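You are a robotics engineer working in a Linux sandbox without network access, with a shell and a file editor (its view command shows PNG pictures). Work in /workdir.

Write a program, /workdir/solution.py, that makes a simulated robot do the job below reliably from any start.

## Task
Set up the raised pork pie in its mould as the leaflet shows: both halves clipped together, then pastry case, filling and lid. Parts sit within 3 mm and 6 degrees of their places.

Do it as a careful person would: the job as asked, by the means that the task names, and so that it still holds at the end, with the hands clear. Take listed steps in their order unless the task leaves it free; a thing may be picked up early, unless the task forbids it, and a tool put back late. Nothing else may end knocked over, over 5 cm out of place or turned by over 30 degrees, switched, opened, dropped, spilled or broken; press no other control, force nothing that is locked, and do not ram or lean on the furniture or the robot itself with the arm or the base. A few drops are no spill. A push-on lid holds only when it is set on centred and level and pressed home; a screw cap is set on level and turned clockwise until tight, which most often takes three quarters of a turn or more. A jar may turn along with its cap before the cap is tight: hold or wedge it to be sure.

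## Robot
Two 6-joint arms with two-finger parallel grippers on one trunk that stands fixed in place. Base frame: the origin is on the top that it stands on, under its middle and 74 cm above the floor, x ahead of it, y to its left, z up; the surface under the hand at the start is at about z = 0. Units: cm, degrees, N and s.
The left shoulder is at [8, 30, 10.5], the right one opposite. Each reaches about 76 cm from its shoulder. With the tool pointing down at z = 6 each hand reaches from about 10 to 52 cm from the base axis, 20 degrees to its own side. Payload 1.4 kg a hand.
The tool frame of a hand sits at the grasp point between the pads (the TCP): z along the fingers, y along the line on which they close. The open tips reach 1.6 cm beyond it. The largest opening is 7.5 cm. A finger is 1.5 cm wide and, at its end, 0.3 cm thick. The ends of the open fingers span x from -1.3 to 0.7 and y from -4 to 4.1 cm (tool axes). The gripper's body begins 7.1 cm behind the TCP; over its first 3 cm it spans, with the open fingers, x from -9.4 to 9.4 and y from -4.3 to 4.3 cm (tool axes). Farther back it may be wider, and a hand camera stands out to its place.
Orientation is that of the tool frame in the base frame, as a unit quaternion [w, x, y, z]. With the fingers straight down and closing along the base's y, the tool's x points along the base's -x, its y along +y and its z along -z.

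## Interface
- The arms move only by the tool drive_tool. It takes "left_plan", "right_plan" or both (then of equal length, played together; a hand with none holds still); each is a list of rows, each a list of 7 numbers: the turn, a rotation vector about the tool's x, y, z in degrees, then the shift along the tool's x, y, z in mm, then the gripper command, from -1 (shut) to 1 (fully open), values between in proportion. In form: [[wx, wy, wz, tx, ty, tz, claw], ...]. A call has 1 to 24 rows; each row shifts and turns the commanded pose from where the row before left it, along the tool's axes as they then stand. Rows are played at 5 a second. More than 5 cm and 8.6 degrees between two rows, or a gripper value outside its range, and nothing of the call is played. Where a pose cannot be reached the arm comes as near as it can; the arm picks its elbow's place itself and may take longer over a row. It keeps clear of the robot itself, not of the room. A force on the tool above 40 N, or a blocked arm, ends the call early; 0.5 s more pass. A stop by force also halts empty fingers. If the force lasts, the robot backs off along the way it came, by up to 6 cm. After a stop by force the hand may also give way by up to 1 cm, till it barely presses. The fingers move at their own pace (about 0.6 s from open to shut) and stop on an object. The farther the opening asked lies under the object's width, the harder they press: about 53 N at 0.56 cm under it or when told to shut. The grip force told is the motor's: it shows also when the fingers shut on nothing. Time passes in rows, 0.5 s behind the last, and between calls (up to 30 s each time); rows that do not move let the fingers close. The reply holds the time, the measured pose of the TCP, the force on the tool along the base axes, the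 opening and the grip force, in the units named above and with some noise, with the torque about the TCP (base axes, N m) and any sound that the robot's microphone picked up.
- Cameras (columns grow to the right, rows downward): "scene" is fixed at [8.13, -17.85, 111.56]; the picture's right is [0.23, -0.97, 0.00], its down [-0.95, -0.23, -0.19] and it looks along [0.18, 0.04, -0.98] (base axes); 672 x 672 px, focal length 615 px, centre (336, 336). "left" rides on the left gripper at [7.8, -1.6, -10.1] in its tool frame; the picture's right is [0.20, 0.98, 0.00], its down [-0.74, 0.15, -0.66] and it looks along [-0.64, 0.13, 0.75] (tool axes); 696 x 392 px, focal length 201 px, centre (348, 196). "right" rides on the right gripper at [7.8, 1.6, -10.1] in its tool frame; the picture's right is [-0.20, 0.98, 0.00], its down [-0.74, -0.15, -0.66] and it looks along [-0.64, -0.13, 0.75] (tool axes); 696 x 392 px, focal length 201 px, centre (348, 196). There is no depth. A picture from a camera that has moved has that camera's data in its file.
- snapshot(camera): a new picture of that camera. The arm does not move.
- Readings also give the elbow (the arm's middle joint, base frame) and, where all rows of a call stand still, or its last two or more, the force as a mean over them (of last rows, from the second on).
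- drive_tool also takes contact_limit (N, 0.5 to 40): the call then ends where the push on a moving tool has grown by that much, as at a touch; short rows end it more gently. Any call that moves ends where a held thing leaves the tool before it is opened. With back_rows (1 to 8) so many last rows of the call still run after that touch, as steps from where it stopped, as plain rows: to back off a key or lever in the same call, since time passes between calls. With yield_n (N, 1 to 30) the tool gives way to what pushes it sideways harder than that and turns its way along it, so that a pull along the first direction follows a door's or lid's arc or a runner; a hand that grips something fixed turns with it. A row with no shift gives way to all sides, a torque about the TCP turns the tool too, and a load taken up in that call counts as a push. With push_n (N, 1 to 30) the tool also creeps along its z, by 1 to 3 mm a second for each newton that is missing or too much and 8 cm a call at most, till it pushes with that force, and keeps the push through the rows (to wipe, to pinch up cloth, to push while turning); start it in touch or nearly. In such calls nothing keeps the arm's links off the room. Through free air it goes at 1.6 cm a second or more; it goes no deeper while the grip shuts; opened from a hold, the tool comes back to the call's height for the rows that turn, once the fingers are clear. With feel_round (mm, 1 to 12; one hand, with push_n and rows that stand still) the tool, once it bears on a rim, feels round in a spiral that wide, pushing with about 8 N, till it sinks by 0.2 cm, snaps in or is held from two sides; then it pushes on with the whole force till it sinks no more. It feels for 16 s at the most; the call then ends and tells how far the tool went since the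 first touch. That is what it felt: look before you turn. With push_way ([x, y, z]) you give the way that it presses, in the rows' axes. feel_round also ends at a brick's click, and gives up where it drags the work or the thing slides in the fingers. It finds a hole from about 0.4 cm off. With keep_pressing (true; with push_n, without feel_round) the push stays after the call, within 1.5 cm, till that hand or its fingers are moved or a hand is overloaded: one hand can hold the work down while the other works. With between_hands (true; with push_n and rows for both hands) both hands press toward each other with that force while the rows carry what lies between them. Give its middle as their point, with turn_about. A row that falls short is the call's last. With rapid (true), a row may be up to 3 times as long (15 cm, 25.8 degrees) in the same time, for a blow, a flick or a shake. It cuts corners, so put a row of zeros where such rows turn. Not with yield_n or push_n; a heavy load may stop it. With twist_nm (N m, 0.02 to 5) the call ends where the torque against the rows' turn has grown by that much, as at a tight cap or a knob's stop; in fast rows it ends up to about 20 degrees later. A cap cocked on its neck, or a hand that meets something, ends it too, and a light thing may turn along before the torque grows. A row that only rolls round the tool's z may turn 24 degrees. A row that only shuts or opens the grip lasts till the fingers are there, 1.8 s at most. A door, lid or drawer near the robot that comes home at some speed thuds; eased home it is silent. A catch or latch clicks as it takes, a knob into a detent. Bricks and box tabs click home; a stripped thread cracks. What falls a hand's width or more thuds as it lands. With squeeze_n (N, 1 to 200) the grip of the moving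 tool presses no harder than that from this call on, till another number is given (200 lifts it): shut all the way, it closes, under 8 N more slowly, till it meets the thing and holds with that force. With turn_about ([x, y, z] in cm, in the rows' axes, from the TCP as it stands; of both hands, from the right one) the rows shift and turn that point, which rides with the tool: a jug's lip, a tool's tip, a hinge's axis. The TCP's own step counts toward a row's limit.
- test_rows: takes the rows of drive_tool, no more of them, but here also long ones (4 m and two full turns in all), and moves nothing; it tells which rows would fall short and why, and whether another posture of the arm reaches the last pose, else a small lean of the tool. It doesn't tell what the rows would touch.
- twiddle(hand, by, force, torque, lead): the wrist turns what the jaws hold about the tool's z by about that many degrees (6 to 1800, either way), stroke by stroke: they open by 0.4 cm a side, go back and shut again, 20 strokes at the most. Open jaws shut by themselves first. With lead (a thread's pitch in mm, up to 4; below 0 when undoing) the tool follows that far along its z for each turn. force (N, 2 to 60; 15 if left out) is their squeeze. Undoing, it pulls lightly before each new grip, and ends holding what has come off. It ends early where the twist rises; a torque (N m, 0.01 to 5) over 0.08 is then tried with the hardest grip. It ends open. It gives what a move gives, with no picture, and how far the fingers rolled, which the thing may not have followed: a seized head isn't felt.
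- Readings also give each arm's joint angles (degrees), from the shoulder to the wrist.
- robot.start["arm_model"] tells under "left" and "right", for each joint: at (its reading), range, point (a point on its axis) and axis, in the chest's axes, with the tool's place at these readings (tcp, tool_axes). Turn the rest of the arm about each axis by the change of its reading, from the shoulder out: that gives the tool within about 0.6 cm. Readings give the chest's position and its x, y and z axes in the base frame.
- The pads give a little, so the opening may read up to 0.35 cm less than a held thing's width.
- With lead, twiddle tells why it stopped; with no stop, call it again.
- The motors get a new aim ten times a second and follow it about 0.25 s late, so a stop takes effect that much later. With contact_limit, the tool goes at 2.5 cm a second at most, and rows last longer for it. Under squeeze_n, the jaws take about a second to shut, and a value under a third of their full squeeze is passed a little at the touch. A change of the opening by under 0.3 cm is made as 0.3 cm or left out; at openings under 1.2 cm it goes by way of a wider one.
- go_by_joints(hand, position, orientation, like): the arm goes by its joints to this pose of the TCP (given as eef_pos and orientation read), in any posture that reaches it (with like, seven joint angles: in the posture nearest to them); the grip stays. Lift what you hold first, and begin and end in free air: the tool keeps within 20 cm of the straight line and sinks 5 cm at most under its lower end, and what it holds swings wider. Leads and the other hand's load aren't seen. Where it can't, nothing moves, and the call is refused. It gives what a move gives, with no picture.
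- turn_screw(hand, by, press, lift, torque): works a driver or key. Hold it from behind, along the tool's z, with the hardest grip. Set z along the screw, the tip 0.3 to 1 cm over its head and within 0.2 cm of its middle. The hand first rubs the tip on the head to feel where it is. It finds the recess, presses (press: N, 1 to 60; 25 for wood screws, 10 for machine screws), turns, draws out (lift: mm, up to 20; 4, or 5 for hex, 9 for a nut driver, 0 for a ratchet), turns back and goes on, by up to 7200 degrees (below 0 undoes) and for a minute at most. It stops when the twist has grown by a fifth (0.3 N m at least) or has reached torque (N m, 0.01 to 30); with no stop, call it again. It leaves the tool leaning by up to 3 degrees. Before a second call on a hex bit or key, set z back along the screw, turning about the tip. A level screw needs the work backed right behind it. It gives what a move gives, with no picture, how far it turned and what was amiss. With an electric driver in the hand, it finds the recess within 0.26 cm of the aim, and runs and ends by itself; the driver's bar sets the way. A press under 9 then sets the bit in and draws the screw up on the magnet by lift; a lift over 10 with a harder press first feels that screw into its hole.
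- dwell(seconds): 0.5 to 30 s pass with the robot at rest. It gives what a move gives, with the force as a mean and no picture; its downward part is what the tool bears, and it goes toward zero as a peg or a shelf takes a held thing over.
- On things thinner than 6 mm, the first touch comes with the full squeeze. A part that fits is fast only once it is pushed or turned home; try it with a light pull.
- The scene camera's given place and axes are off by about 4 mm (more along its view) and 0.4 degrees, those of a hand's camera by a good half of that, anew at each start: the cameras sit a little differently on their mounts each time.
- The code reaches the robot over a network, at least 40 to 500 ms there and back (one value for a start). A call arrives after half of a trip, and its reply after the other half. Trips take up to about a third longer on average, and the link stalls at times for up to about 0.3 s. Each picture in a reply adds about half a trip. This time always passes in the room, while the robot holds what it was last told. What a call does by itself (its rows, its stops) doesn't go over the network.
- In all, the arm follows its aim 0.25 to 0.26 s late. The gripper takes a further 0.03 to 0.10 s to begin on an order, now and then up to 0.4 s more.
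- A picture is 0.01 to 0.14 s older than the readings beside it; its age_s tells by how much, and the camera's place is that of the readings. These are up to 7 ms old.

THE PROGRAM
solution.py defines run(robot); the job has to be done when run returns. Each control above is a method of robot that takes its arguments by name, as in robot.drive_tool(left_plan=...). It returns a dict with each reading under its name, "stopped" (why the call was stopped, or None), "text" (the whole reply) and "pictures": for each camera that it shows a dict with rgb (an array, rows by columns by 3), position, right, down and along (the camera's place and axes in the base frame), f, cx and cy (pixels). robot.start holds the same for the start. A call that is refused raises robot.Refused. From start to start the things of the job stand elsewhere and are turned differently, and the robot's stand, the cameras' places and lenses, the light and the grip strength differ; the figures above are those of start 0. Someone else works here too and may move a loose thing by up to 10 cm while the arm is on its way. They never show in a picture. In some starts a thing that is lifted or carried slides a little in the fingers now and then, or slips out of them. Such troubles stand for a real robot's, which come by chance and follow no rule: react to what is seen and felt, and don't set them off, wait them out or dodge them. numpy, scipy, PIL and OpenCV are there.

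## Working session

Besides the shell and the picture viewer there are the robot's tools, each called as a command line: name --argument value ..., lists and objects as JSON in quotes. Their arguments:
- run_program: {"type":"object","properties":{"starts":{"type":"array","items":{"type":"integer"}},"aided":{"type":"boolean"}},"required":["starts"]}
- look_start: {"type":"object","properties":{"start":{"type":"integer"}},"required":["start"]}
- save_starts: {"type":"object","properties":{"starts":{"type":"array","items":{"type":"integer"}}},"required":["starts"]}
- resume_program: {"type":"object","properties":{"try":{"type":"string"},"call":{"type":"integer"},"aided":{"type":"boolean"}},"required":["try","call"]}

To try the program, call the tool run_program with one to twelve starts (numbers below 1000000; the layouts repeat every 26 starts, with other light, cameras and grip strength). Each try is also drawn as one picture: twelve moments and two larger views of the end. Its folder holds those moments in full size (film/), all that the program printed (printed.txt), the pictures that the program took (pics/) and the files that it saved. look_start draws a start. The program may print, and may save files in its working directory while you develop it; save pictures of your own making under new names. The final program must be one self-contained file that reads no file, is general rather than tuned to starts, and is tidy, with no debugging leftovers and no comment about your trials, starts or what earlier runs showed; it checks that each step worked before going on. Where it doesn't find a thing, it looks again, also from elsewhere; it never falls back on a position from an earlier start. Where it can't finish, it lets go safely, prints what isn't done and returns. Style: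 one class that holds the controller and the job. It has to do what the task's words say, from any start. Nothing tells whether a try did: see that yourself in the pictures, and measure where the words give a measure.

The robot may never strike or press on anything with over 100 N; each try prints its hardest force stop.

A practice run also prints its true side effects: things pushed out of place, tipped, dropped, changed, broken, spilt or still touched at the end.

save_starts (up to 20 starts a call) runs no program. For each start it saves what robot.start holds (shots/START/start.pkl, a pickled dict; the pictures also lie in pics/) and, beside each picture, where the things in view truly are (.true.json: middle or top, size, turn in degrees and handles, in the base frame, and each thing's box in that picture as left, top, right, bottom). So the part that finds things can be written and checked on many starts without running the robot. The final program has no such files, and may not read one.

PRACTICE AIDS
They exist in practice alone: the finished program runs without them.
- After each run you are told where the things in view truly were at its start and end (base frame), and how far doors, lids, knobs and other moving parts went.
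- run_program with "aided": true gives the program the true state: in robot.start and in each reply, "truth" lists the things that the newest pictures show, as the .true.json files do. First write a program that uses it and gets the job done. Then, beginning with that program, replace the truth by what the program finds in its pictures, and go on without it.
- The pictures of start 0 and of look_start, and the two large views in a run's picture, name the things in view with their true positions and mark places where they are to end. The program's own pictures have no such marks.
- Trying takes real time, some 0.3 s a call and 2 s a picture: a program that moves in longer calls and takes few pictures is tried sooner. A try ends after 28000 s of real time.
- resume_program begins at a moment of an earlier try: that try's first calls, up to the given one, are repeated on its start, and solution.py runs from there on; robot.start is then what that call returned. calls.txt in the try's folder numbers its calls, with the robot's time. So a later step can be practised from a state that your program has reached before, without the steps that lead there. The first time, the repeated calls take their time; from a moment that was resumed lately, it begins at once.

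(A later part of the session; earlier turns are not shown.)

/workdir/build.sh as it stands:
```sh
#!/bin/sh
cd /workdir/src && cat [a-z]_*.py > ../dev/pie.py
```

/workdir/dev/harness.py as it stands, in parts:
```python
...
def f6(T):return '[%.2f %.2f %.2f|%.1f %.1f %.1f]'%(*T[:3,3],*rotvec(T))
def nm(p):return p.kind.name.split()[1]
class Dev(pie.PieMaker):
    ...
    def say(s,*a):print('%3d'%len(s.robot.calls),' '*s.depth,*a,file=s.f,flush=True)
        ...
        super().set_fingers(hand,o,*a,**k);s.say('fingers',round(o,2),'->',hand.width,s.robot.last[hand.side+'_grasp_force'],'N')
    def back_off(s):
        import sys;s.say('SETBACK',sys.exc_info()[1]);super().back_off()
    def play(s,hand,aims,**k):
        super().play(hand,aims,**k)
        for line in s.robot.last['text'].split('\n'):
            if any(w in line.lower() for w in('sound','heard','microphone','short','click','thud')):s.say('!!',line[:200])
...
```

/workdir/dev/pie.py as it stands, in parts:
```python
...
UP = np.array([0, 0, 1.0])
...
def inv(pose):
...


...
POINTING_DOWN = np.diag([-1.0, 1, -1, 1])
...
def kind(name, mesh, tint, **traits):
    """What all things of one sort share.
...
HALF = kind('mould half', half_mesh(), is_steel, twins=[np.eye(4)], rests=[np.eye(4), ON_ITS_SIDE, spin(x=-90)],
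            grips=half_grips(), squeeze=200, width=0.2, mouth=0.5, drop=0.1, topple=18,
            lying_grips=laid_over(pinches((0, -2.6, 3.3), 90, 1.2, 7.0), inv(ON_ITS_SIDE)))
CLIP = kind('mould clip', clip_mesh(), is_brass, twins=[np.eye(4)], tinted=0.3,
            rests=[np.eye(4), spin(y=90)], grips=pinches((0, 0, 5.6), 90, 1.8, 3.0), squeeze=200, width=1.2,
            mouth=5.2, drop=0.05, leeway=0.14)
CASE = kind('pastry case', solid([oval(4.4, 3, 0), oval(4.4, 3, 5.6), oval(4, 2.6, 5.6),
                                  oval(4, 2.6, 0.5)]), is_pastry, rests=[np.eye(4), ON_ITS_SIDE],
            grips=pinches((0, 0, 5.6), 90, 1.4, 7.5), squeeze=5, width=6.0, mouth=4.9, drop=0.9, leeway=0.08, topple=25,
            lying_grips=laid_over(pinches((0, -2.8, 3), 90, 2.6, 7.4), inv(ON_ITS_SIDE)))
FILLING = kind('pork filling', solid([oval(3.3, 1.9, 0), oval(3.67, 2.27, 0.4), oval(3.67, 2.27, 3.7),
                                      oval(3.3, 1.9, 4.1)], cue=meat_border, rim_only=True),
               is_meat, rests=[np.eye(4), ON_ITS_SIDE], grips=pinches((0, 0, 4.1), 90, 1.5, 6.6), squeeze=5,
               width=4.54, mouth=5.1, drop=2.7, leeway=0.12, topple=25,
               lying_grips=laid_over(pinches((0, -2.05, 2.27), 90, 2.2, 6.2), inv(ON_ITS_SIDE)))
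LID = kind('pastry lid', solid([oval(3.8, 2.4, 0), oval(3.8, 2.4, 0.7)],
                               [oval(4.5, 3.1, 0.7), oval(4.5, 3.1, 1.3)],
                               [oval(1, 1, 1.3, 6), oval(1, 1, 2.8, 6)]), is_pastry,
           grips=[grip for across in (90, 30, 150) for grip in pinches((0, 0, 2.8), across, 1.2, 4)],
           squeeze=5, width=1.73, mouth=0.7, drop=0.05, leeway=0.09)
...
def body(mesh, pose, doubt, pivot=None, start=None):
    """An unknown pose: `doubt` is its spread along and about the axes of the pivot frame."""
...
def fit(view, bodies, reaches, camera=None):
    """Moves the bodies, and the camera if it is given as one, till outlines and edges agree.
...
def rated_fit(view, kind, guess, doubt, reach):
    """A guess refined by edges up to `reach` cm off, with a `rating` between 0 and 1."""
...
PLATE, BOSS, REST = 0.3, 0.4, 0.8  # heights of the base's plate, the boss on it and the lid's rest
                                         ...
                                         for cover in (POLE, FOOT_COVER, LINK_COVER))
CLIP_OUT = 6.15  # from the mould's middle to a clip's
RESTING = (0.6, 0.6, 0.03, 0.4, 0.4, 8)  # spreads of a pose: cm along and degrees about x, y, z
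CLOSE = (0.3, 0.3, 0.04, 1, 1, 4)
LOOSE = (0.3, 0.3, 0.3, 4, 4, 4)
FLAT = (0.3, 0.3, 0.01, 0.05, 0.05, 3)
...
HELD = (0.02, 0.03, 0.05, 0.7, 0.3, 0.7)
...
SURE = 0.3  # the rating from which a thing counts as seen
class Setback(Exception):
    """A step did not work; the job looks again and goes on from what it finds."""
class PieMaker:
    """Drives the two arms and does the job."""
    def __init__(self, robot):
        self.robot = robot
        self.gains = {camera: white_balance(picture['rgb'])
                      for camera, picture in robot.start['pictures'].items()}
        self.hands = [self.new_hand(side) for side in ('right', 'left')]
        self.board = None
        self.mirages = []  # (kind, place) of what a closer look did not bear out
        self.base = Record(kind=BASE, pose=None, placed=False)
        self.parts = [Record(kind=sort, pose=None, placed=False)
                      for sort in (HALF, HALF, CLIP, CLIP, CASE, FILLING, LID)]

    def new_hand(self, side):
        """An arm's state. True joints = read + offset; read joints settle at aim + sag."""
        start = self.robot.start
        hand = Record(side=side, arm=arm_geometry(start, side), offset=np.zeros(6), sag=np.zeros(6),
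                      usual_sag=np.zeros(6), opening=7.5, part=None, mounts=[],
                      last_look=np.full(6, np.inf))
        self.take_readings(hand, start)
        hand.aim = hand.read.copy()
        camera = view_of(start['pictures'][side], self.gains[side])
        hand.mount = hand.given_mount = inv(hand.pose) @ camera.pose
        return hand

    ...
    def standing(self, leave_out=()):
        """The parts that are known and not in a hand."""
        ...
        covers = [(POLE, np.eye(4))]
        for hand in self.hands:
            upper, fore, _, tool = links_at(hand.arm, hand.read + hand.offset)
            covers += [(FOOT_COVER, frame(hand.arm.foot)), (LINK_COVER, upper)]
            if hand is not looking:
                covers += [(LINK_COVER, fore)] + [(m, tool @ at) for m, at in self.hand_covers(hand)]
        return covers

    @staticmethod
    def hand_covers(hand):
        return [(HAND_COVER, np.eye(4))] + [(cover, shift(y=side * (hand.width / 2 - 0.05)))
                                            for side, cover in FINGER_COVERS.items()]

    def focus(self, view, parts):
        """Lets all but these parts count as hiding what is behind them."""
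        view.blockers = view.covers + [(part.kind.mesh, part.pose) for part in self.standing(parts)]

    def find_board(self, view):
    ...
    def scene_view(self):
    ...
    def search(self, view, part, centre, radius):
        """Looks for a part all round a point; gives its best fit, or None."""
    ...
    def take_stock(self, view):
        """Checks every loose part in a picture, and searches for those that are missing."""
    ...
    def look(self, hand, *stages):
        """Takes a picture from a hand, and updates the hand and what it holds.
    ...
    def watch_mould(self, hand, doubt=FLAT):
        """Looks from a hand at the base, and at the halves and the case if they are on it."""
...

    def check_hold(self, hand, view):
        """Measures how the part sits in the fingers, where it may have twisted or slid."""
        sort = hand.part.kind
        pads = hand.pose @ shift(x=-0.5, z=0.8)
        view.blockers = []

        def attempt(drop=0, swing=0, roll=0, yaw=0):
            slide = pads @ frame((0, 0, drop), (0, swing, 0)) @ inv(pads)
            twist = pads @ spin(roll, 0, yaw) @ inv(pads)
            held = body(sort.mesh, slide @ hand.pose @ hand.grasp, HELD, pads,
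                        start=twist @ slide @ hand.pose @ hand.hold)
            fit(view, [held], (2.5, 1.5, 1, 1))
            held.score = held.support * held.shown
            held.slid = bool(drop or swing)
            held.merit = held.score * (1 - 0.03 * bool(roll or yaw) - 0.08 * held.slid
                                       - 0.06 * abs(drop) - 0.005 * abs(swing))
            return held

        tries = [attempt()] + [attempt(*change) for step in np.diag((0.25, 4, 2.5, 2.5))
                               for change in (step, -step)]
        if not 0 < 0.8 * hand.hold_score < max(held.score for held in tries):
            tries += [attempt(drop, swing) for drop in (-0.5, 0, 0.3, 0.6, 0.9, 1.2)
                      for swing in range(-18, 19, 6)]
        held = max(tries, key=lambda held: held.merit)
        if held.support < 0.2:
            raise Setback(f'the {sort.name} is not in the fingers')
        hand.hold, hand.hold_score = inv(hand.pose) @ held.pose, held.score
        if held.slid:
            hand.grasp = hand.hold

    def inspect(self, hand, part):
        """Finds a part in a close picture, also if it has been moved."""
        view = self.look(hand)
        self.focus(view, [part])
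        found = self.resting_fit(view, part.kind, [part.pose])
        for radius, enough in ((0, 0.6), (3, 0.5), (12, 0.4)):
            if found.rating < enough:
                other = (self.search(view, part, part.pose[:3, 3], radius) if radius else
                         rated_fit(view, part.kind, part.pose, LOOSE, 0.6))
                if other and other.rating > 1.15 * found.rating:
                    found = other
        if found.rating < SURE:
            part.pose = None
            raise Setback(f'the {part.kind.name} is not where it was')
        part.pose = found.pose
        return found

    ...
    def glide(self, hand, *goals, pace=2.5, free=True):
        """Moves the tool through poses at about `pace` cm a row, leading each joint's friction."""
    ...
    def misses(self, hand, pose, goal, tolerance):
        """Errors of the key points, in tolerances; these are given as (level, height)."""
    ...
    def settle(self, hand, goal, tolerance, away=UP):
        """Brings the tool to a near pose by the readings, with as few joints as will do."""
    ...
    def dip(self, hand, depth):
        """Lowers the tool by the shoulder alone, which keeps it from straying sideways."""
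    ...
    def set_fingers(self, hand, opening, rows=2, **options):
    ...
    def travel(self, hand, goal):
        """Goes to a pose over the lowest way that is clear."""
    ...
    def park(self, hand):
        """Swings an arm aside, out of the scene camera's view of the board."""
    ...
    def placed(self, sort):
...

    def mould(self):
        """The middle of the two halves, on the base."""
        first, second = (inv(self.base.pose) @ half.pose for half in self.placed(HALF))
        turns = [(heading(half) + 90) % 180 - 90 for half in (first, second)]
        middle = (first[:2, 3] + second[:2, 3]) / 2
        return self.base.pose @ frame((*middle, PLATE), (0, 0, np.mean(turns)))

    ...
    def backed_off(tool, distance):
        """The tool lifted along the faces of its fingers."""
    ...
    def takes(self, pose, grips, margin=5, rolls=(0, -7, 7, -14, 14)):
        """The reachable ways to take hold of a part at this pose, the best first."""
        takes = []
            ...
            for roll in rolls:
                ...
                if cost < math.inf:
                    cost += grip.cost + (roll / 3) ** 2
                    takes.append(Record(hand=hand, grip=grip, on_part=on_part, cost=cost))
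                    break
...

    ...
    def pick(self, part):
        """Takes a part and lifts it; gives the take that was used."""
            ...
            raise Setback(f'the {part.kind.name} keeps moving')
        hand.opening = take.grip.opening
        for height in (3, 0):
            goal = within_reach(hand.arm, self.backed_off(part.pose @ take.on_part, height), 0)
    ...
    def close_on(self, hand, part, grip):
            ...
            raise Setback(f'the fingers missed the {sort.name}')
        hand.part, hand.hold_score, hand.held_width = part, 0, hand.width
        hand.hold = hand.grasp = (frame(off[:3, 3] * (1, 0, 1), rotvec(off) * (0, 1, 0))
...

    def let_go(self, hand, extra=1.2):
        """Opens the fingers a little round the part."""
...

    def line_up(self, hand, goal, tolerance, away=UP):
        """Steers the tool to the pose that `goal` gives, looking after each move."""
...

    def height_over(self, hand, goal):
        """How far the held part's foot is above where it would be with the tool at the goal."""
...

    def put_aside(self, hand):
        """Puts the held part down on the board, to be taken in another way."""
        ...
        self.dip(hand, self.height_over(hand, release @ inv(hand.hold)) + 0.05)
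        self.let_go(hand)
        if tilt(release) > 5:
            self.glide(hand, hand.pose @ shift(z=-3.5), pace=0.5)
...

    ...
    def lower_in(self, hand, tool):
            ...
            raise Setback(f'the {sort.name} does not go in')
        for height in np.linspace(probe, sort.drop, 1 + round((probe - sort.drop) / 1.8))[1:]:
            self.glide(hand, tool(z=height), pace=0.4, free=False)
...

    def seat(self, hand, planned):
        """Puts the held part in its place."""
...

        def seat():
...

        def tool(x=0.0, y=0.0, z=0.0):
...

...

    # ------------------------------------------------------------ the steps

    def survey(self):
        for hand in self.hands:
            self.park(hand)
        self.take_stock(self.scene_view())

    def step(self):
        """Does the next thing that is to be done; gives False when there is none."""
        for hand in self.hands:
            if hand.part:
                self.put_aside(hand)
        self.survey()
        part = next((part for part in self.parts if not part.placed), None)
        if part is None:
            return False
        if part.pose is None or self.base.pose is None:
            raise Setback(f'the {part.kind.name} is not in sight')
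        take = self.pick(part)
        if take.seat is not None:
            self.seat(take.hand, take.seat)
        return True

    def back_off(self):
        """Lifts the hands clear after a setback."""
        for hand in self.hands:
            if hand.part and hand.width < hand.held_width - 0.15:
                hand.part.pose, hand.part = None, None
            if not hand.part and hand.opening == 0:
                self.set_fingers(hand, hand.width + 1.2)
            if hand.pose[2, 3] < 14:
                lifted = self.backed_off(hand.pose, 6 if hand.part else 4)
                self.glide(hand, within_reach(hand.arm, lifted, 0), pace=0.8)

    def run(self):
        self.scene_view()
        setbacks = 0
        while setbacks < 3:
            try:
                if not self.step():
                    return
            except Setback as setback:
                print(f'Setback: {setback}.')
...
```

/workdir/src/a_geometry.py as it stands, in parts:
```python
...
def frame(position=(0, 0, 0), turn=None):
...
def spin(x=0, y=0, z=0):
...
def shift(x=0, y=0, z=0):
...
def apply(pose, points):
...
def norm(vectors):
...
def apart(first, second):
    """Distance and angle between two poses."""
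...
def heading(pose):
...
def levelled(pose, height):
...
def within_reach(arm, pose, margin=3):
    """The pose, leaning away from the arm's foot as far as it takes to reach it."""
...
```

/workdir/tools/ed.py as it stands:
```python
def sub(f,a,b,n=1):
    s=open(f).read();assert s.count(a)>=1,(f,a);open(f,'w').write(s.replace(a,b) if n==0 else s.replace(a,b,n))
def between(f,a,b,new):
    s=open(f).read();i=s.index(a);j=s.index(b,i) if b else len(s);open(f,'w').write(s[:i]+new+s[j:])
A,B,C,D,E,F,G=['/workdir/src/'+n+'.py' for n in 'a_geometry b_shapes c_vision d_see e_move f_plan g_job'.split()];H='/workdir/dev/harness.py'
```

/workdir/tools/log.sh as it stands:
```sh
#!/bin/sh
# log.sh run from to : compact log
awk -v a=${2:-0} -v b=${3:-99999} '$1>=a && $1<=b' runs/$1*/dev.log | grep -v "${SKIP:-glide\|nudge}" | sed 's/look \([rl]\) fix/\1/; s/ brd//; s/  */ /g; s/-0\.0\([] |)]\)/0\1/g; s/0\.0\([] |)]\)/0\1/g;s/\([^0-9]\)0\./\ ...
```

```bash
cd /workdir; cat > /tmp/e.py <<'EOF'
from ed import *
# --- hold check
between(D,"    def check_hold(","    def inspect(",'''    def check_hold(self, hand, view):
        """Measures how the part sits in the fingers, where it may have twisted or slid."""
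        sort = hand.part.kind
        pads = hand.pose @ shift(x=-0.5, z=0.8)
        view.blockers = [(part.kind.mesh, part.pose) for part in self.standing()]

        def attempt(drop=0, swing=0, roll=0, yaw=0):
            slide = pads @ frame((0, 0, drop), (0, swing, 0)) @ inv(pads)
            twist = pads @ spin(roll, 0, yaw) @ inv(pads)
            held = body(sort.mesh, slide @ hand.pose @ hand.grasp, HELD, pads,
                        start=twist @ slide @ hand.pose @ hand.hold)
            fit(view, [held], (2.5, 1.5, 1, 1))
            held.slid = bool(drop or swing)
            held.merit = max(held.support - 0.15, 0.01) * held.shown * (
                1 - 0.05 * bool(roll or yaw) - 0.12 * held.slid - 0.08 * abs(drop) - 0.007 * abs(swing))
            return held

        tries = [attempt()]
        if not hand.sunk:
            tries += [attempt(*change) for step in np.diag((0.25, 4, 2.5, 2.5))
                      for change in (step, -step)]
            if not 0 < 0.8 * hand.support < max(tries, key=lambda held: held.merit).support:
                tries += [attempt(drop, swing) for drop in (-0.5, 0, 0.3, 0.6, 0.9, 1.2)
                          for swing in range(-18, 19, 6)]
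        held = max(tries, key=lambda held: held.merit)
        if held.support > 0.2:
            hand.hold, hand.support = inv(hand.pose) @ held.pose, held.support
            if held.slid:
                hand.grasp = hand.hold
        elif not hand.sunk and sort is HALF:
            hand.part.pose, hand.part = None, None
            raise Setback(f'the {sort.name} is not in the fingers')

''')
sub(D,"opening=7.5, part=None, mounts=[],","opening=7.5, part=None, sunk=False, mounts=[],")
sub(G,"hand.part, hand.hold_score, hand.held_width = part, 0, hand.width","hand.part, hand.support, hand.held_width, hand.sunk = part, 0, hand.width, False")
sub(H,"hand.hold_score","hand.support")
sub(D,"""        if found.rating < SURE:
            part.pose = None
""","""        if found.rating < SURE:
            self.mirages.append((part.kind, apply(part.pose, part.kind.centre)))
            part.pose = None
""")
sub(D,"Record(kind=sort, pose=None, placed=False)","Record(kind=sort, pose=None, placed=False, failed=[])")
# --- places
sub(D,"""CLIP_OUT = 6.15  # from the mould's middle to a clip's
""","""PLACES = {HALF.name: shift(z=PLATE), CLIP.name: shift(x=6.15, z=PLATE),  # on the base, or opposite
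          CASE.name: shift(z=PLATE + BOSS), FILLING.name: shift(z=PLATE + BOSS + 0.5),
          LID.name: shift(z=PLATE + BOSS + 5.6 - LID.mouth)}
""")
between(F,"    def mould(self):","    @staticmethod\n    def strain",'''    def middle_of(self, poses):
        """The mean place and heading of things that lie in line with the base, at its foot."""
        poses = [inv(self.base.pose) @ pose for pose in poses]
        turn = np.mean([(heading(pose) + 90) % 180 - 90 for pose in poses])
        return self.base.pose @ frame(np.mean(poses, axis=0)[:3, 3] * (1, 1, 0), (0, 0, turn))

    def seats(self, part):
        """The poses at which a part goes in, given how the parts before it stand."""
        sort = part.kind
        guides = self.placed(HALF) if sort in (CLIP, CASE) else [self.base] + (
            self.placed(HALF) * 2 if sort is HALF else self.placed(CASE))
        middle = self.middle_of([guide.pose for guide in guides])
        seats = [middle @ spin(z=turn) @ PLACES[sort.name] for turn in (0, 180)]
        return [seat for seat in seats
                if all(apart(seat, other.pose)[1] > 90 for other in self.placed(sort))]

    def place_near(self, sort, pose):
        """The leaflet's place for a thing that is near it."""
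        return min((self.base.pose @ spin(z=turn) @ PLACES[sort.name] for turn in (0, 180)),
                   key=lambda place: apart(place, pose)[1])

    def misfit(self, part):
        """How far a part's middle is from its place, and how far it is turned."""
        middle = frame(part.kind.mesh.middle)
        return apart(self.place_near(part.kind, part.pose) @ middle, part.pose @ middle)

''')
between(G,"    def line_up(","    def height_over(",'''    def line_up(self, hand, goal, tolerance, away=UP, moves=6):
        """Steers the tool to the pose that `goal` gives, looking after each move."""
        for _ in range(moves):
            if norm(self.misses(hand, hand.pose, goal(), tolerance)).max() < 1:
                return
            if norm(self.misses(hand, hand.pose, goal(), (0.5, 0.5))).max() > 1:
                self.glide(hand, goal(), pace=0.8)
            else:
                self.settle(hand, goal(), tolerance, away)
            self.watch_mould(hand)
        if norm(self.misses(hand, hand.pose, goal(), tolerance)).max() > 4:
            raise Setback(f'the {hand.part.kind.name} cannot be lined up')

''')
between(G,"        for height in np.linspace(probe, sort.drop","    def seat(",'''        hand.sunk = True
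        for height in np.linspace(probe, sort.drop, 1 + round((probe - sort.drop) / 1.8))[1:]:
            self.glide(hand, tool(z=height), pace=0.4, free=False)
            self.watch_mould(hand)
            if self.height_over(hand, tool(z=height)) > 0.5:
                raise Setback(f'the {sort.name} sticks on its way down')

    def push_home(self, hand):
        """Brings a clip that is on its flanges to its place, and the flanges with it."""
        def goal(z):
            return self.place_near(CLIP, hand.pose @ hand.hold) @ shift(-0.08, 0, z) @ inv(hand.hold)

        self.line_up(hand, lambda: goal(0.2), (0.12, 0.2), moves=3)
        self.dip(hand, self.height_over(hand, goal(-0.05)))

''')
between(G,"        self.let_go(hand)\n        part.pose = levelled(part.pose, seat()[2, 3])","    # ------------------------------------------------------------ the steps",'''        if sort is CLIP:
            self.push_home(hand)
        elif sort is FILLING:
            self.line_up(hand, lambda: tool(z=sort.drop), (0.12, 0.2), moves=3)
        self.let_go(hand)
        part.pose = levelled(part.pose, seat()[2, 3])
        self.glide(hand, within_reach(hand.arm, self.backed_off(hand.pose, 4), 0), pace=1)
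        self.check_seat(hand, part)

    def check_seat(self, hand, part):
        """Counts a part that has been let go as placed if it is seen to be in its place."""
        sort = part.kind
        view = self.look(hand, ([self.base], FLAT), ([part], FLAT))
        perched = max((rated_fit(view, sort, shift(z=up) @ part.pose, LOOSE, 0.4)
                       for up in (0.7, 1.5, 2.5)), key=lambda found: found.support)
        if perched.support > max(1.3 * part.support, SURE):
            part.pose = perched.pose
        elif part.support < 0.2:
            raise Setback(f'the {sort.name} has not stayed in its place')
        gap, angle = self.misfit(part)
        can_be_bettered = sort in (HALF, CLIP, LID) and len(part.failed) < 3
        if gap > (0.25 if can_be_bettered else 0.5) or angle > (4.5 if can_be_bettered else 14):
            raise Setback(f'the {sort.name} is {gap:.1f} cm and {angle:.0f} degrees off its place')
        part.placed = True

''')
between(G,"    def survey(self):",None,'''    def survey(self):
        for hand in self.hands:
            self.park(hand)
        self.take_stock(self.scene_view())

    def hunt(self, part):
        """Looks for a missing part from the hands, all over the top."""
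        for hand, bearing in itertools.product(self.hands, (-50, 0, 50)):
            self.park(next(other for other in self.hands if other is not hand))
            goal = frame(hand.arm.foot, (0, 0, bearing)) @ shift(x=24, z=10) @ POINTING_DOWN
            self.travel(hand, within_reach(hand.arm, goal))
            found = self.search(self.look(hand), part, goal[:3, 3], 25)
            if found and found.rating >= 0.4:
                part.pose = found.pose
                return
        self.mirages.clear()
        raise Setback(f'the {part.kind.name} is not in sight')

    def to_do(self):
        return [part for part in self.parts if not part.placed]

    def step(self):
        """Takes the next part to its place, or to where it can be taken there from."""
        for hand in self.hands:
            if hand.part:
                self.put_aside(hand)
        self.survey()
        if not self.to_do():
            return
        part = self.to_do()[0]
        for each in (self.base, part):
            if each.pose is None:
                self.hunt(each)
        take = self.pick(part)
        if take.seat is not None:
            self.seat(take.hand, take.seat)

    def back_off(self):
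        """Lifts the hands clear after a setback."""
        for hand in self.hands:
            if hand.part and hand.width < hand.held_width - 0.15:
                hand.part.pose, hand.part = None, None
            if not hand.part and hand.opening == 0:
                self.set_fingers(hand, hand.width + 1.2)
            if hand.pose[2, 3] < 14:
                lifted = self.backed_off(hand.pose, 6 if hand.part else 4)
                self.glide(hand, within_reach(hand.arm, lifted, 0), pace=0.8)
            hand.sunk = False

    def clear_away(self):
        """Leaves the hands empty and out of the way."""
        for hand in self.hands:
            if hand.part:
                self.put_aside(hand)
        self.survey()

    def attempt(self, action):
        """Does something; after a setback, backs off and gives False."""
        try:
            action()
            return True
        except Setback as setback:
            print(f'Setback: {setback}.')
            if action != self.back_off:
                self.attempt(self.back_off)
            return False

    def run(self):
        any(self.attempt(self.scene_view) for _ in range(3))
        while self.board is not None and self.to_do() and len(self.to_do()[0].failed) < 8:
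            part, self.last_take = self.to_do()[0], None
            self.attempt(self.step)
            if not part.placed:
                part.failed.append(self.last_take)
        if self.board is not None:
            any(self.attempt(self.clear_away) for _ in range(3))
        left = ', '.join(part.kind.name for part in self.to_do())
        print(f'Not in place: {left}.' if left else 'The pie is set up.')


def run(robot):
    PieMaker(robot).run()
''')
sub(G,"""        hand.opening = take.grip.opening
        for height""","""        hand.opening, self.last_take = take.grip.opening, take
        for height""")
sub(D,"""        self.board = None
""","""        self.board = self.last_take = None
""")
sub(H,"    def back_off(s):\n        import sys;s.say('SETBACK',sys.exc_info()[1]);super().back_off()","""    def back_off(s):
        import sys;s.say('SETBACK',sys.exc_info()[1]);super().back_off()
    def check_seat(s,hand,part):
        try:super().check_seat(hand,part)
        finally:s.say('SEATED',nm(part),part.placed,'%.2f %.1f'%s.misfit(part),f6(inv(s.base.pose)@part.pose),'TRUE',true_on_base(s.robot.truth))""")
open('/workdir/dev/dbg.py','a').write('''def true_on_base(T):
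    b=[t for t in T or [] if t['name']=='mould base']
    if not b:return ''
    B=inv(frame((*b[0]['centre'][:2],1.5),(0,0,b[0]['yaw'])));out=[]
    for t in T:
        n=t['name'].split()[1];c=apply(B,t['centre'])
        if n in('base','prep') or abs(c[0])>8 or abs(c[1])>4.5:continue
        want={'half':(0,1.65,2.9),'clip':(6.15,0,3.1),'case':(0,0,3.5),'filling':(0,0,3.25),'lid':(0,0,7.0)}[n]
        d=c-np.array(want)*(np.sign(c[0]) or 1,np.sign(c[1]) or 1,1)
        out.append('%s(%.1f %.1f %.1f %d/%d)'%(n[:3],*d,(t['yaw']-b[0]['yaw']+90)%180-90,t['tilt']))
    return ' '.join(out)
''')
EOF
PYTHONPATH=tools python3 /tmp/e.py && ./build.sh && cd dev && python3 -c "import harness"
```

```text
(no output)
```

```bash
cd /workdir; cat > /tmp/e.py <<'EOF'
from ed import *
sub(D,"placed=False, failed=[])","placed=False, tries=0)")
sub(D,"        self.board = self.last_take = None\n","        self.board = None\n        self.tried_grips = []  # on the part that is next\n")
sub(G,"""        hand.opening, self.last_take = take.grip.opening, take
""","""        hand.opening = take.grip.opening
        self.tried_grips.append(take.grip)
""")
sub(G,"len(part.failed) < 3","part.tries < 5")
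sub(G,"        part.placed = True\n\n    # ---","        part.placed, self.tried_grips = True, []\n\n    # ---")
between(G,"        while self.board is not None and self.to_do()","        if self.board is not None:\n            any(","""        while self.board is not None and self.to_do() and self.to_do()[0].tries < 10:
            self.to_do()[0].tries += 1
            self.attempt(self.step)
""")
sub(F,"""                    cost += grip.cost + (roll / 3) ** 2
""","""                    cost += grip.cost + (roll / 3) ** 2 + sum(grip is one for one in self.tried_grips)
""")
EOF
PYTHONPATH=tools python3 /tmp/e.py && ./build.sh && cd dev && python3 -c "import harness"; cat > /workdir/tools/sum.sh <<'EOF'
#!/bin/sh
# sum.sh RUNNO : setbacks and seats of each try
for d in /workdir/runs/$1*/; do echo "== $(basename $d) $(tail -1 $d/dev.log | cut -c1-4)"; grep -h "SETBACK\|SEATED\|Error\|!!\|stock .*\(MISS\|off\)" $d/dev.log | sed 's/  */ /g; s/SEATED \([a-z]*\) True/\1/; s/-0\.0\([] |)]\)/0\1/g; s/0\.0\([] |)]\)/0\1/g;s/\([^0-9]\)0\./\1./g; s/a move was stopped: stopped in//; s/; the commanded pose.*//;s/array//g' | awk '{ if ($0 ~ /TRUE/ && $2!="lid") { n=substr($2,1,3); if ($2=="SEATED") n=substr($3,1,3); split($0,a,"TRUE"); s=""; r=a[2]; while (match(r, n "\\([^)]*\\)")) { s=s " " substr(r,RSTART+3,RLENGTH-3); r=substr(r,RSTART+RLENGTH)}; print a[1] "T" s } else print }' | cut -c1-${W:-220}; done
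EOF
chmod +x /workdir/tools/sum.sh
```

```text
(no output)
```

run_program --starts '[4,14,12]' --aided true

```text
start 4: the program ran to its end; ended at 739 s after 361 calls; force stops 0; side effects: gm clip1 is still touched; picture: runs/020_start4/film.png
truly, at the start (base frame, cm): mould half middle [23.5, -9.3, 4.1], turned 1.0 degrees; mould half middle [44.3, -23.1, 4.1], turned -96.0 degrees; mould clip middle [24.5, -19.0, 4.3], turned -90.0 degrees; mould clip middle [24.5, -45.0, 4.3], turned -90.0 degrees; pastry case middle [45.4, -40.5, 4.3], turned -109.0 degrees; pork filling middle [23.6, -33.6, 3.6], turned -139.0 degrees; pastry lid middle [33.5, -52.0, 3.7], turned -90.0 degrees; mould base middle [34.0, -32.0, 1.9], turned -90.0 degrees; red prep board middle [34.0, -32.0, 1.8], turned -90.0 degrees
truly, at the end (base frame, cm): mould half middle [32.6, -32.4, 4.4], turned 96.0 degrees; mould half middle [36.1, -31.9, 4.4], turned -83.0 degrees; mould clip middle [46.5, -7.6, 8.9], turned 0.0 degrees; pastry case middle [45.4, -40.5, 4.3], turned -109.0 degrees; pork filling middle [23.6, -33.6, 3.6], turned -139.0 degrees; pastry lid middle [33.5, -52.0, 3.7], turned -90.0 degrees; mould base middle [34.2, -32.0, 1.9], turned -89.0 degrees; red prep board middle [34.0, -32.0, 1.8], turned -90.0 degrees; pork pie leaflet middle [64.4, -32.0, 13.3], turned -91.0 degrees
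Setback: a move was stopped: stopped in row 11 (right hand): the held thing left the tool; the commanded pose is now the measured one.
Setback: a move was stopped: stopped in row 8 (right hand): the held thing left the tool; the commanded pose is now the measured one.
Setback: the mould clip sticks on its way down.
Setback: the mould clip cannot be lined up.
Setback: the mould clip cannot be lined up.
Setback: the mould clip cannot be lined up.
Setback: the mould clip cannot be lined up.
Setback: the mould clip cannot be lined up.
Setback: the mould clip cannot be lined up.
Setback: the mould clip cannot be lined up.
Setback: the mould clip cannot be lined up.
Setback: the mould clip cannot be lined up.
Setback: the mould clip cannot be lined up.
Setback: the mould clip cannot be lined up.
Setback: the mould clip cannot be lined up.
Not in place: mould clip, pastry case, pork filling, pastry lid.

start 14: the program ran to its end; ended at 628 s after 255 calls; force stops 0; side effects: none; picture: runs/020_start14/film.png
truly, at the start (base frame, cm): mould half middle [20.2, -0.2, 4.1], turned -169.0 degrees; mould half middle [29.7, -9.8, 4.1], turned -4.0 degrees; mould clip middle [19.5, -9.0, 4.3], turned -90.0 degrees; mould clip middle [19.5, -35.0, 4.3], turned -90.0 degrees; pastry case middle [38.5, -42.0, 4.3], turned -90.0 degrees; pork filling middle [18.9, -28.2, 3.6], turned 136.0 degrees; pastry lid middle [28.5, -42.0, 3.7], turned -90.0 degrees; mould base middle [29.0, -22.0, 1.9], turned -90.0 degrees; red prep board middle [29.0, -22.0, 1.8], turned -90.0 degrees
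truly, at the end (base frame, cm): mould half middle [30.7, -22.1, 4.4], turned -90.0 degrees; mould half middle [27.3, -22.1, 4.4], turned 90.0 degrees; mould clip middle [29.0, -28.2, 4.6], turned -90.0 degrees; mould clip middle [29.1, -16.0, 4.6], turned 90.0 degrees; pastry case middle [29.0, -22.2, 5.0], turned 87.0 degrees; pork filling middle [19.4, -31.2, 3.6], turned 135.0 degrees; pastry lid middle [28.5, -42.0, 3.7], turned -90.0 degrees
Setback: the pork filling cannot be reached.
Setback: the pork filling cannot be reached.
Setback: the pork filling cannot be reached.
Setback: the pork filling cannot be reached.
Setback: the pork filling cannot be reached.
Setback: the pork filling cannot be reached.
Setback: the pork filling cannot be reached.
Setback: the pork filling cannot be reached.
Setback: the pork filling cannot be reached.
Setback: the pork filling cannot be reached.
Not in place: pork filling, pastry lid.

start 12: the program ran to its end; ended at 759 s after 271 calls; force stops 0; side effects: none; picture: runs/020_start12/film.png
truly, at the start (base frame, cm): mould half middle [30.2, 2.8, 4.1], turned 110.0 degrees; mould half middle [46.8, -2.6, 4.1], turned -94.0 degrees; mould clip middle [24.5, -9.0, 4.3], turned -90.0 degrees; mould clip middle [24.5, -35.0, 4.3], turned -90.0 degrees; pastry case middle [46.2, -31.3, 4.3], turned -60.0 degrees; pork filling middle [22.9, -27.6, 3.6], turned 38.0 degrees; pastry lid middle [33.5, -42.0, 3.7], turned -90.0 degrees; mould base middle [34.0, -22.0, 1.9], turned -90.0 degrees; red prep board middle [34.0, -22.0, 1.8], turned -90.0 degrees; pork pie leaflet middle [64.3, -24.7, 13.3], turned -85.0 degrees
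truly, at the end (base frame, cm): mould half middle [32.2, -22.0, 4.4], turned 90.0 degrees; mould half middle [35.6, -22.0, 4.4], turned -90.0 degrees; mould clip middle [33.9, -28.1, 4.6], turned -90.0 degrees; mould clip middle [34.0, -15.8, 4.6], turned 88.0 degrees; pastry case middle [33.9, -22.2, 5.0], turned 88.0 degrees; pastry lid middle [33.9, -22.1, 8.6], turned -89.0 degrees
The pie is set up.
```

```bash
cd /workdir; tools/sum.sh 020 | grep -v "cannot be" ; cd runs/020_start4; grep -n "SETBACK" dev.log | head -5
```

```text
== 020_start12 271 
 6 stock half off (([ .89, -1.66, . ]), -.7018889326390934, (0, 0)) half off (([ 1.09, -1.86, . ]), -.7556314624182789, (0, 0)) clip off (([ .94, -1.83, . ]), .40884039045420195, (0, 0)) clip MISSING case off (([ 1.24, -
 37 half .13 .6 [-.01 -.13 .30|.4 .1 179.4] T (-.1 -.1 0 -2/0)
 40 stock half off (([ 1.09, -1.86, . ]), .24436853758172106, (0, 0)) clip off (([ .94, -1.83, . ]), .40884039045420195, (0, 0)) clip MISSING case off (([ 1.24, -2.21, -. ]), -.6003675173921579, (0, 0)) filling MISSING l
 76 half .15 .5 [.07 .11 .30|-.1 .3 -.4] T (-.1 0 0 -1/0) (0 .1 0 -1/0)
 79 stock clip off (([ .94, -1.83, . ]), .40884039045420195, (0, 0)) clip MISSING case off (([ 1.24, -2.21, -. ]), -.6003675173921579, (0, 0)) filling MISSING lid off (([18.75, 4.05, -1.57]), 46.530560275730636, (14, 0))
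113 clip .17 .3 [5.97 .02 .30|-.1 .3 .1] T (0 0 0 -1/0)
116 stock clip MISSING case off (([ 1.24, -2.21, -. ]), -.6003675173921579, (0, 0)) filling MISSING lid off (([18.75, 4.05, -1.57]), 46.530560275730636, (14, 0))
158 clip .07 2.1 [-6.11 .05 .30|.4 .1 177.9] T (0 0 0 -1/0) (.1 .1 0 -2/0)
161 stock case off (([ 1.24, -2.21, -. ]), -.6003675173921579, (0, 0)) filling MISSING lid off (([18.75, 4.05, -1.57]), 46.530560275730636, (14, 0))
205 case .19 .3 [.16 .06 .70|-.1 .3 0] T (.3 .1 0 -1/0)
208 stock filling MISSING lid MISSING
237 filling .43 1.9 [.42 .07 1.20|.4 .1 178.1] T (.5 .1 0 -2/0)
240 stock lid MISSING
268 lid .15 1.7 [.15 -.00 5.60|-.4 -.1 -178.3] TRUE hal(.1 0 0 0/0) hal(.1 .1 0 0/0) cli(.1 0 0 0/0) cli(.1 .1 0 -2/0) cas(.3 0 0 -2/0) fil(.5 .1 0 -2/0) lid(.2 0 .1 1/0)
== 020_start14 255 
 38 half .12 .3 [.06 .11 .30|0 0 .3] T (-.1 0 0 0/0)
 70 half .11 1.0 [.08 .03 .30|0 0 -179.0] T (-.1 .2 0 0/0) (0 0 0 0/0)
108 clip .06 1.4 [6.10 .04 .30|0 0 -1.4] T (0 .1 0 -1/0)
179 clip .02 .5 [-6.17 -.00 .30|0 0 -179.5] T (0 -.1 0 -1/0) (.2 -.1 0 0/0)
224 case .20 2.0 [-.20 .03 .70|0 0 2.0] T (.2 -.1 0 -3/0)
236 !! left hand out of reach, approached as far as the arm can: row 8 (row 8: joint 4 at its end (1 is at the shoulder); short by 1.7 cm and 3.0 degrees)
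== 020_start4 361 
 19 SETBACK  row 11 (right hand): the held thing left the tool
 51 half .15 .6 [.11 .07 .30|-.1 -.2 -179.4] T (0 0 0 1/0)
 68 SETBACK  row 8 (right hand): the held thing left the tool
101 half .21 1.2 [-.18 .02 .30|-.1 0 1.1] T (0 -.1 0 0/0) (0 0 0 0/0)
141 clip .12 1.2 [-6.04 -.05 .30|0 -.1 -178.8] T (0 0 0 1/0)
179 SETBACK the mould clip sticks on its way down
18: 19  SETBACK a move was stopped: stopped in row 11 (right hand): the held thing left the tool; the commanded pose is now the measured one
68: 68  SETBACK a move was stopped: stopped in row 8 (right hand): the held thing left the tool; the commanded pose is now the measured one
182:179  SETBACK the mould clip sticks on its way down
198:195  SETBACK the mould clip cannot be lined up
214:210  SETBACK the mould clip cannot be lined up
```

View /workdir/runs/020_start12/film.png

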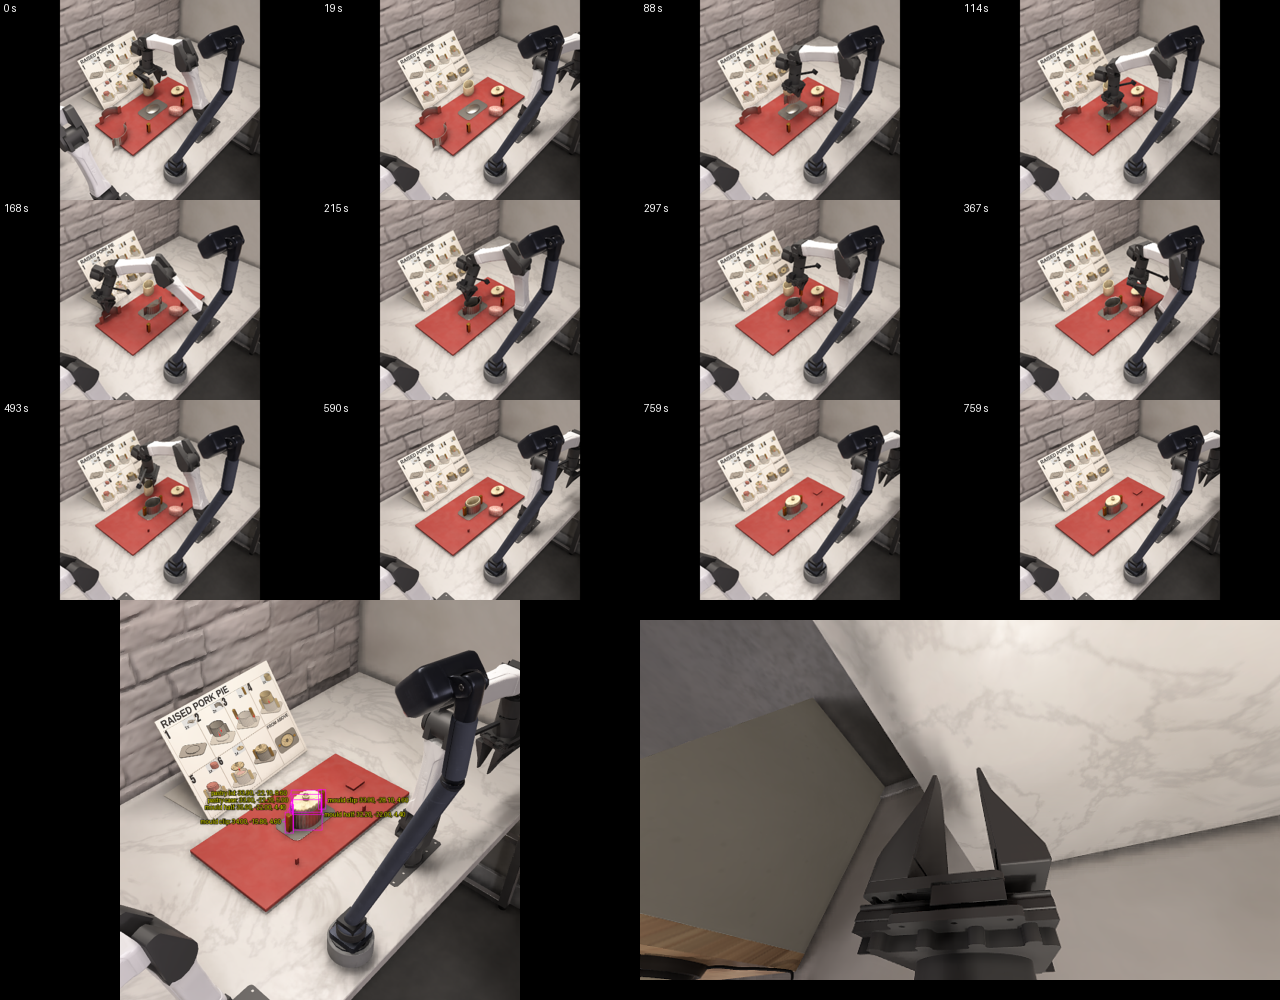

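```bash
cd /workdir; SKIP=zzz W=190 tools/log.sh 020_start12 186 237 | sed 's/half [^]]*\]//g; s/glide r 1 \[[^]]*\]/gl/'
```

```text
186 nudge J4 .26(+.20) J5 .00(+.23)
187 nudge J4 -.18(+.35)
188 r .03 .90 held .36 at [.04 -.04 6.06|.4 0 -.7] e(.1 0 .1 1 1/4) Fz-1.3 base .79/.4[.06 -.06 -.3]  
189 nudge J3 .00(-.36) J4 -.14(+.14)
190 nudge J3 .23(-.18) J6 .00(-.33)
191 nudge J3 .19(+.17) J6 .00(+.16)
192 r .03 .90 held .36 at [.04 -.05 5.95|.2 -.1 -.6] e(.1 .2 .1 0 0/4) Fz-1.3 base .80/.4[.06 -.06 -.3]  
193 nudge J3 -.16(-.12)
194 nudge J3 .23(-.08) J4 .00(+.18)
195 nudge J4 -.12(+.01) J5 .10(+.10)
196 r .10 .90 held .34 at [.19 .05 6.03|.5 -.1 -.7] e(.1 0 .1 1 1/4) Fz-1.4 base .80/.4[.02 -.05 -.2]  
197 nudge J2 2.12(-.32) J5 .00(+.23)
198 r .04 .90 held .37 at [.21 -.08 5.13|-1.4 -.8 -.6] e(0 0 .1 0 2/5) Fz-1.3 base .79/.5[.07 -.05 -.2]  
199 gl miss [.09 .14 .15]
200 r .09 .89 held .30 at [-.13 .05 3.34|.4 0 -.7] e(.1 .1 0 0 1/6) Fz-.9 base .76/.5[.08 -.07 -.1]  
201 gl miss [.06 .07 .29]
202 r .07 .87 held .31 at [-.09 .10 1.93|1.0 0 -.4] e(.1 0 0 0 1/6) Fz-1.2 base .75/.5[.10 -.06 -.3]  
203 fingers 7.2 -> 7.16 .1 N
204 gl miss [.25 .07 .32]
205 r .04 .91 base .78/.4[.04 -.08 -.3] case .67/.8[.20 -.02 -.2] e(0 0 0 1 0/0)
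205 SEATED case True .19 .3 [.16 .06 .70|-.1 .3 0] TRUE hal(.1 0 0 0/0) hal(.1 .1 0 0/0) cli(.1 0 0 -1/0) cli(.1 .1 0 -2/0) cas(.3 .1 0 -1/0)
207 glide r 2 [ 1. -57. 16.] miss [ .28 -.11 .18]
208 stock filling MISSING lid MISSING
209 glide r 2 [ 21. -48. 20.] miss [ .03 .14 -.3 ]
210 r 2.20 .90
211 gl miss [ .08 -.23 .14]
212 r 1.36 .91
212 take filling right 2.7 [-.54 .00 4.18|0 -10 0] [ 3. -20. 136. 56. -6. -34.]
213 glide r 2 [ 23. -30. 12.] miss [-.02 -.05 .07]
214 r .78 .79
214 inspect filling .70 [5.57 -11.11 1.50|0 0 127.2] e(0 0 0 -1 0/0)
214 take filling right 2.7 [-.54 .00 4.18|0 -10 0] [ 4. -20. 136. 56. -6. -33.]
215 gl miss [-.04 .02 -.05]
216 r .12 .78 filling .70/1.0[5.62 -11.10 127.3] e(0 0 0 -1 0/0)
217 gl miss [-.06 -.08 .05]
218 r .04 .74 filling .55/1.0[5.64 -11.10 125.9] e(0 0 0 -2 0/0)
219 r .00 .72 filling .54/1.0[5.65 -11.10 125.6] e(0 0 0 -2 0/0)
220 fingers 0 -> 4.38 6.8 N
221 gl miss [-.05 -.03 -.09]
222 r .04 .78 held .52 at [5.45 -10.65 2.55|7.2 -4.3 128.0] e(.1 .1 -.3 -0 7/1) Fz-.9 SLID[.08 -.01 .35|.5 -6.0 -.2]
224 glide r 2 [ 35. -24. 14.] miss [.24 .03 .04]
225 r .74 .91 held .63 at [-.61 -.28 8.21|1.3 -.1 -179.9] e(.3 -.2 -.2 -0 1/7) Fz-.8 base .74/.7[.30 .06 -.2]   case .71/.6[.17 .08 .2]
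226 gl miss [-.2 .05 -.22]
227 r .09 .90 held .67 at [.04 -.19 6.53|.5 .9 -179.7] e(.2 -.2 -.3 0 1/7) Fz-.3 base .79/.7[.29 .01 -.2]   case .75/.5[.18 .08 .3]
228 nudge J1 .00(-.38) J3 -.48(+.22) J4 .00(-.15) J5 .31(-.24) J6 .00(-.38)
229 nudge J2 -.28(-.08) J5 -.31(+.02)
230 r .01 .91 held .66 at [.13 .12 6.81|-.3 2.3 -179.7] e(.1 -.1 -.2 0 2/6) Fz-1.3 base .78/.7[.26 -.01 -.2]   case .77/.5[.18 .07 .3]
231 nudge J2 2.30(-.11)
232 r .06 .91 held .62 at [.10 .02 5.78|.8 -.9 -179.6] e(.1 -.2 -.2 0 1/7) Fz-1.4 base .79/.7[.25 -.02 -.2]   case .75/.5[.19 .07 .3]
233 gl miss [ .09 -.04 .05]
234 r .07 .93 held .61 at [.13 .06 3.91|.3 -.2 -179.8] e(.1 -.1 -.3 0 0/7) Fz-.3 base .78/.7[.24 -.03 -.2]   case .70/.4[.19 .06 .3]
235 fingers 5.74 -> 5.68 0 N
236 gl miss [.25 .03 .26]
237 r .26 .93 base .79/.8[.09 -.07 -.3] filling .60/.7[.50 -.00 177.9] e(0 -.1 0 -0 0/0)
237 SEATED filling True .43 1.9 [.42 .07 1.20|.4 .1 178.1] TRUE hal(.1 0 0 0/0) hal(.1 .1 0 0/0) cli(.1 0 0 0/0) cli(.1 .1 0 -2/0) cas(.3 0 0 -2/0) fil(.5 .1 0 -2/0)
```

```bash
cd /workdir; W=190 tools/log.sh 020_start4 155 200 | sed 's/half [^]]*\]//g; s/glide r 1 \[[^]]*\]/gl/'
```

```text
155 fingers 0 -> 1.14 59.4 N
157 r .08 .85 held .33 at [12.67 -9.64 3.05|0 6.0 -2.3] e(0 .1 1.1 -0 6/0) Fz-1.7 SLID[-.08 -.01 -.04|.1 6.0 -.1]
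159 r .31 .87 held .43 at [5.82 -.23 6.56|-1.5 -.3 1.2] e(0 .2 1.2 0 1/7) Fz-1.1 base .69/.3[-.04 .01 -.1]  
161 r .19 .86 held .42 at [5.92 -.26 5.89|-.4 .2 2.2] e(0 .3 1.2 0 0/6) Fz-.9 base .52/.3[-.02 .02 -.1]  
163 r .04 .86 held .40 at [6.16 -.22 5.88|.1 .2 1.4] e(0 .3 1.2 0 0/6) Fz0 base .52/.3[-.05 .05 -.1]  
165 r .06 .87 held .41 at [6.18 -.21 5.89|.1 .1 1.1] e(-.1 .4 1.2 0 0/6) Fz-.8 base .52/.3[-.06 .04 .2]  
167 r .03 .86 held .39 at [6.21 -.18 5.89|.1 .1 1.7] e(0 .3 1.2 -0 0/6) Fz-1.1 base .52/.3[-.04 .07 .2]  
169 r .01 .87 held .42 at [6.23 -.17 5.89|.1 .1 1.6] e(0 .3 1.2 -0 0/6) Fz-1.3 base .53/.3[-.05 .09 .3]  
171 r .01 .87 held .41 at [6.24 -.15 5.90|.1 0 1.8] e(0 .3 1.2 0 0/6) Fz-.9 base .52/.3[-.05 .15 .2]  
173 r .03 .87 held .41 at [6.28 -.13 5.03|-1.3 .5 1.5] e(0 .2 1.2 0 1/6) Fz-.6 base .55/.3[-.04 .14 .7]  
175 r .05 .88 held .32 at [6.16 -.22 3.36|-1.1 .2 1.3] e(0 .3 1.2 -0 1/6) Fz-.1 base .39/.2[-.08 .18 1.3]  
177 r .09 .89 held .21 at [5.99 -.49 2.11|-.7 0 .3] e(0 .4 1.2 0 1/6) Fz3.1 base .33/.2[-.04 .24 3.1]  
179 r .18 .89 held .23 at [6.02 -.41 2.09|.1 -.2 2.5] e(0 .4 1.2 1 0/6) Fz12.6 base .46/.1[-.04 .24 3.1]  
179 SETBACK the mould clip sticks on its way down
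183 r .85 .87 held .47 at [-22.79 13.50 2.12|1.2 -.9 86.0] e(-.7 -.1 1.8 0 1/7) Fz.0
185 r .08 .87 held .45 at [-22.93 13.54 1.85|1.2 -1.2 86.6] e(-.7 0 1.8 -0 2/7) Fz5.9 base .00/.2[-.04 .24 3.1]  
187 r .04 .87 held .46 at [-22.95 13.57 1.83|1.3 -1.2 86.6] e(-.7 -.1 1.8 -0 2/7) Fz7.7 base .00/.2[-.04 .24 3.1]  
189 r .02 .86 held .45 at [-22.96 13.59 1.81|1.4 -1.2 86.7] e(-.7 -.1 1.7 -0 2/7) Fz8.4 base .00/.2[-.04 .24 3.1]  
191 r .02 .86 held .45 at [-22.98 13.60 1.79|1.7 -1.1 86.9] e(-.7 -.1 1.7 -0 2/7) Fz6.8 base .00/.2[-.04 .24 3.1]  
193 r .01 .86 held .46 at [-23.00 13.60 1.80|1.6 -1.1 86.9] e(-.7 -.1 1.7 -0 2/7) Fz7.5 base .00/.2[-.04 .24 3.1]  
195 r .02 .86 held .46 at [-23.00 13.60 1.82|1.5 -1.1 86.7] e(-.7 -.1 1.7 -0 2/7) Fz8.6 base .00/.2[-.04 .24 3.1]  
195 SETBACK the mould clip cannot be lined up
198 r .13 .85 held .44 at [-23.59 12.88 1.86|.1 1.0 86.9] e(-.6 0 1.8 -0 1/4) Fz.6
200 r .08 .85 held .44 at [-23.61 12.91 1.79|1.0 .5 87.3] e(-.6 0 1.7 0 1/5) Fz6.1 base .00/.2[-.04 .24 3.1]  
```

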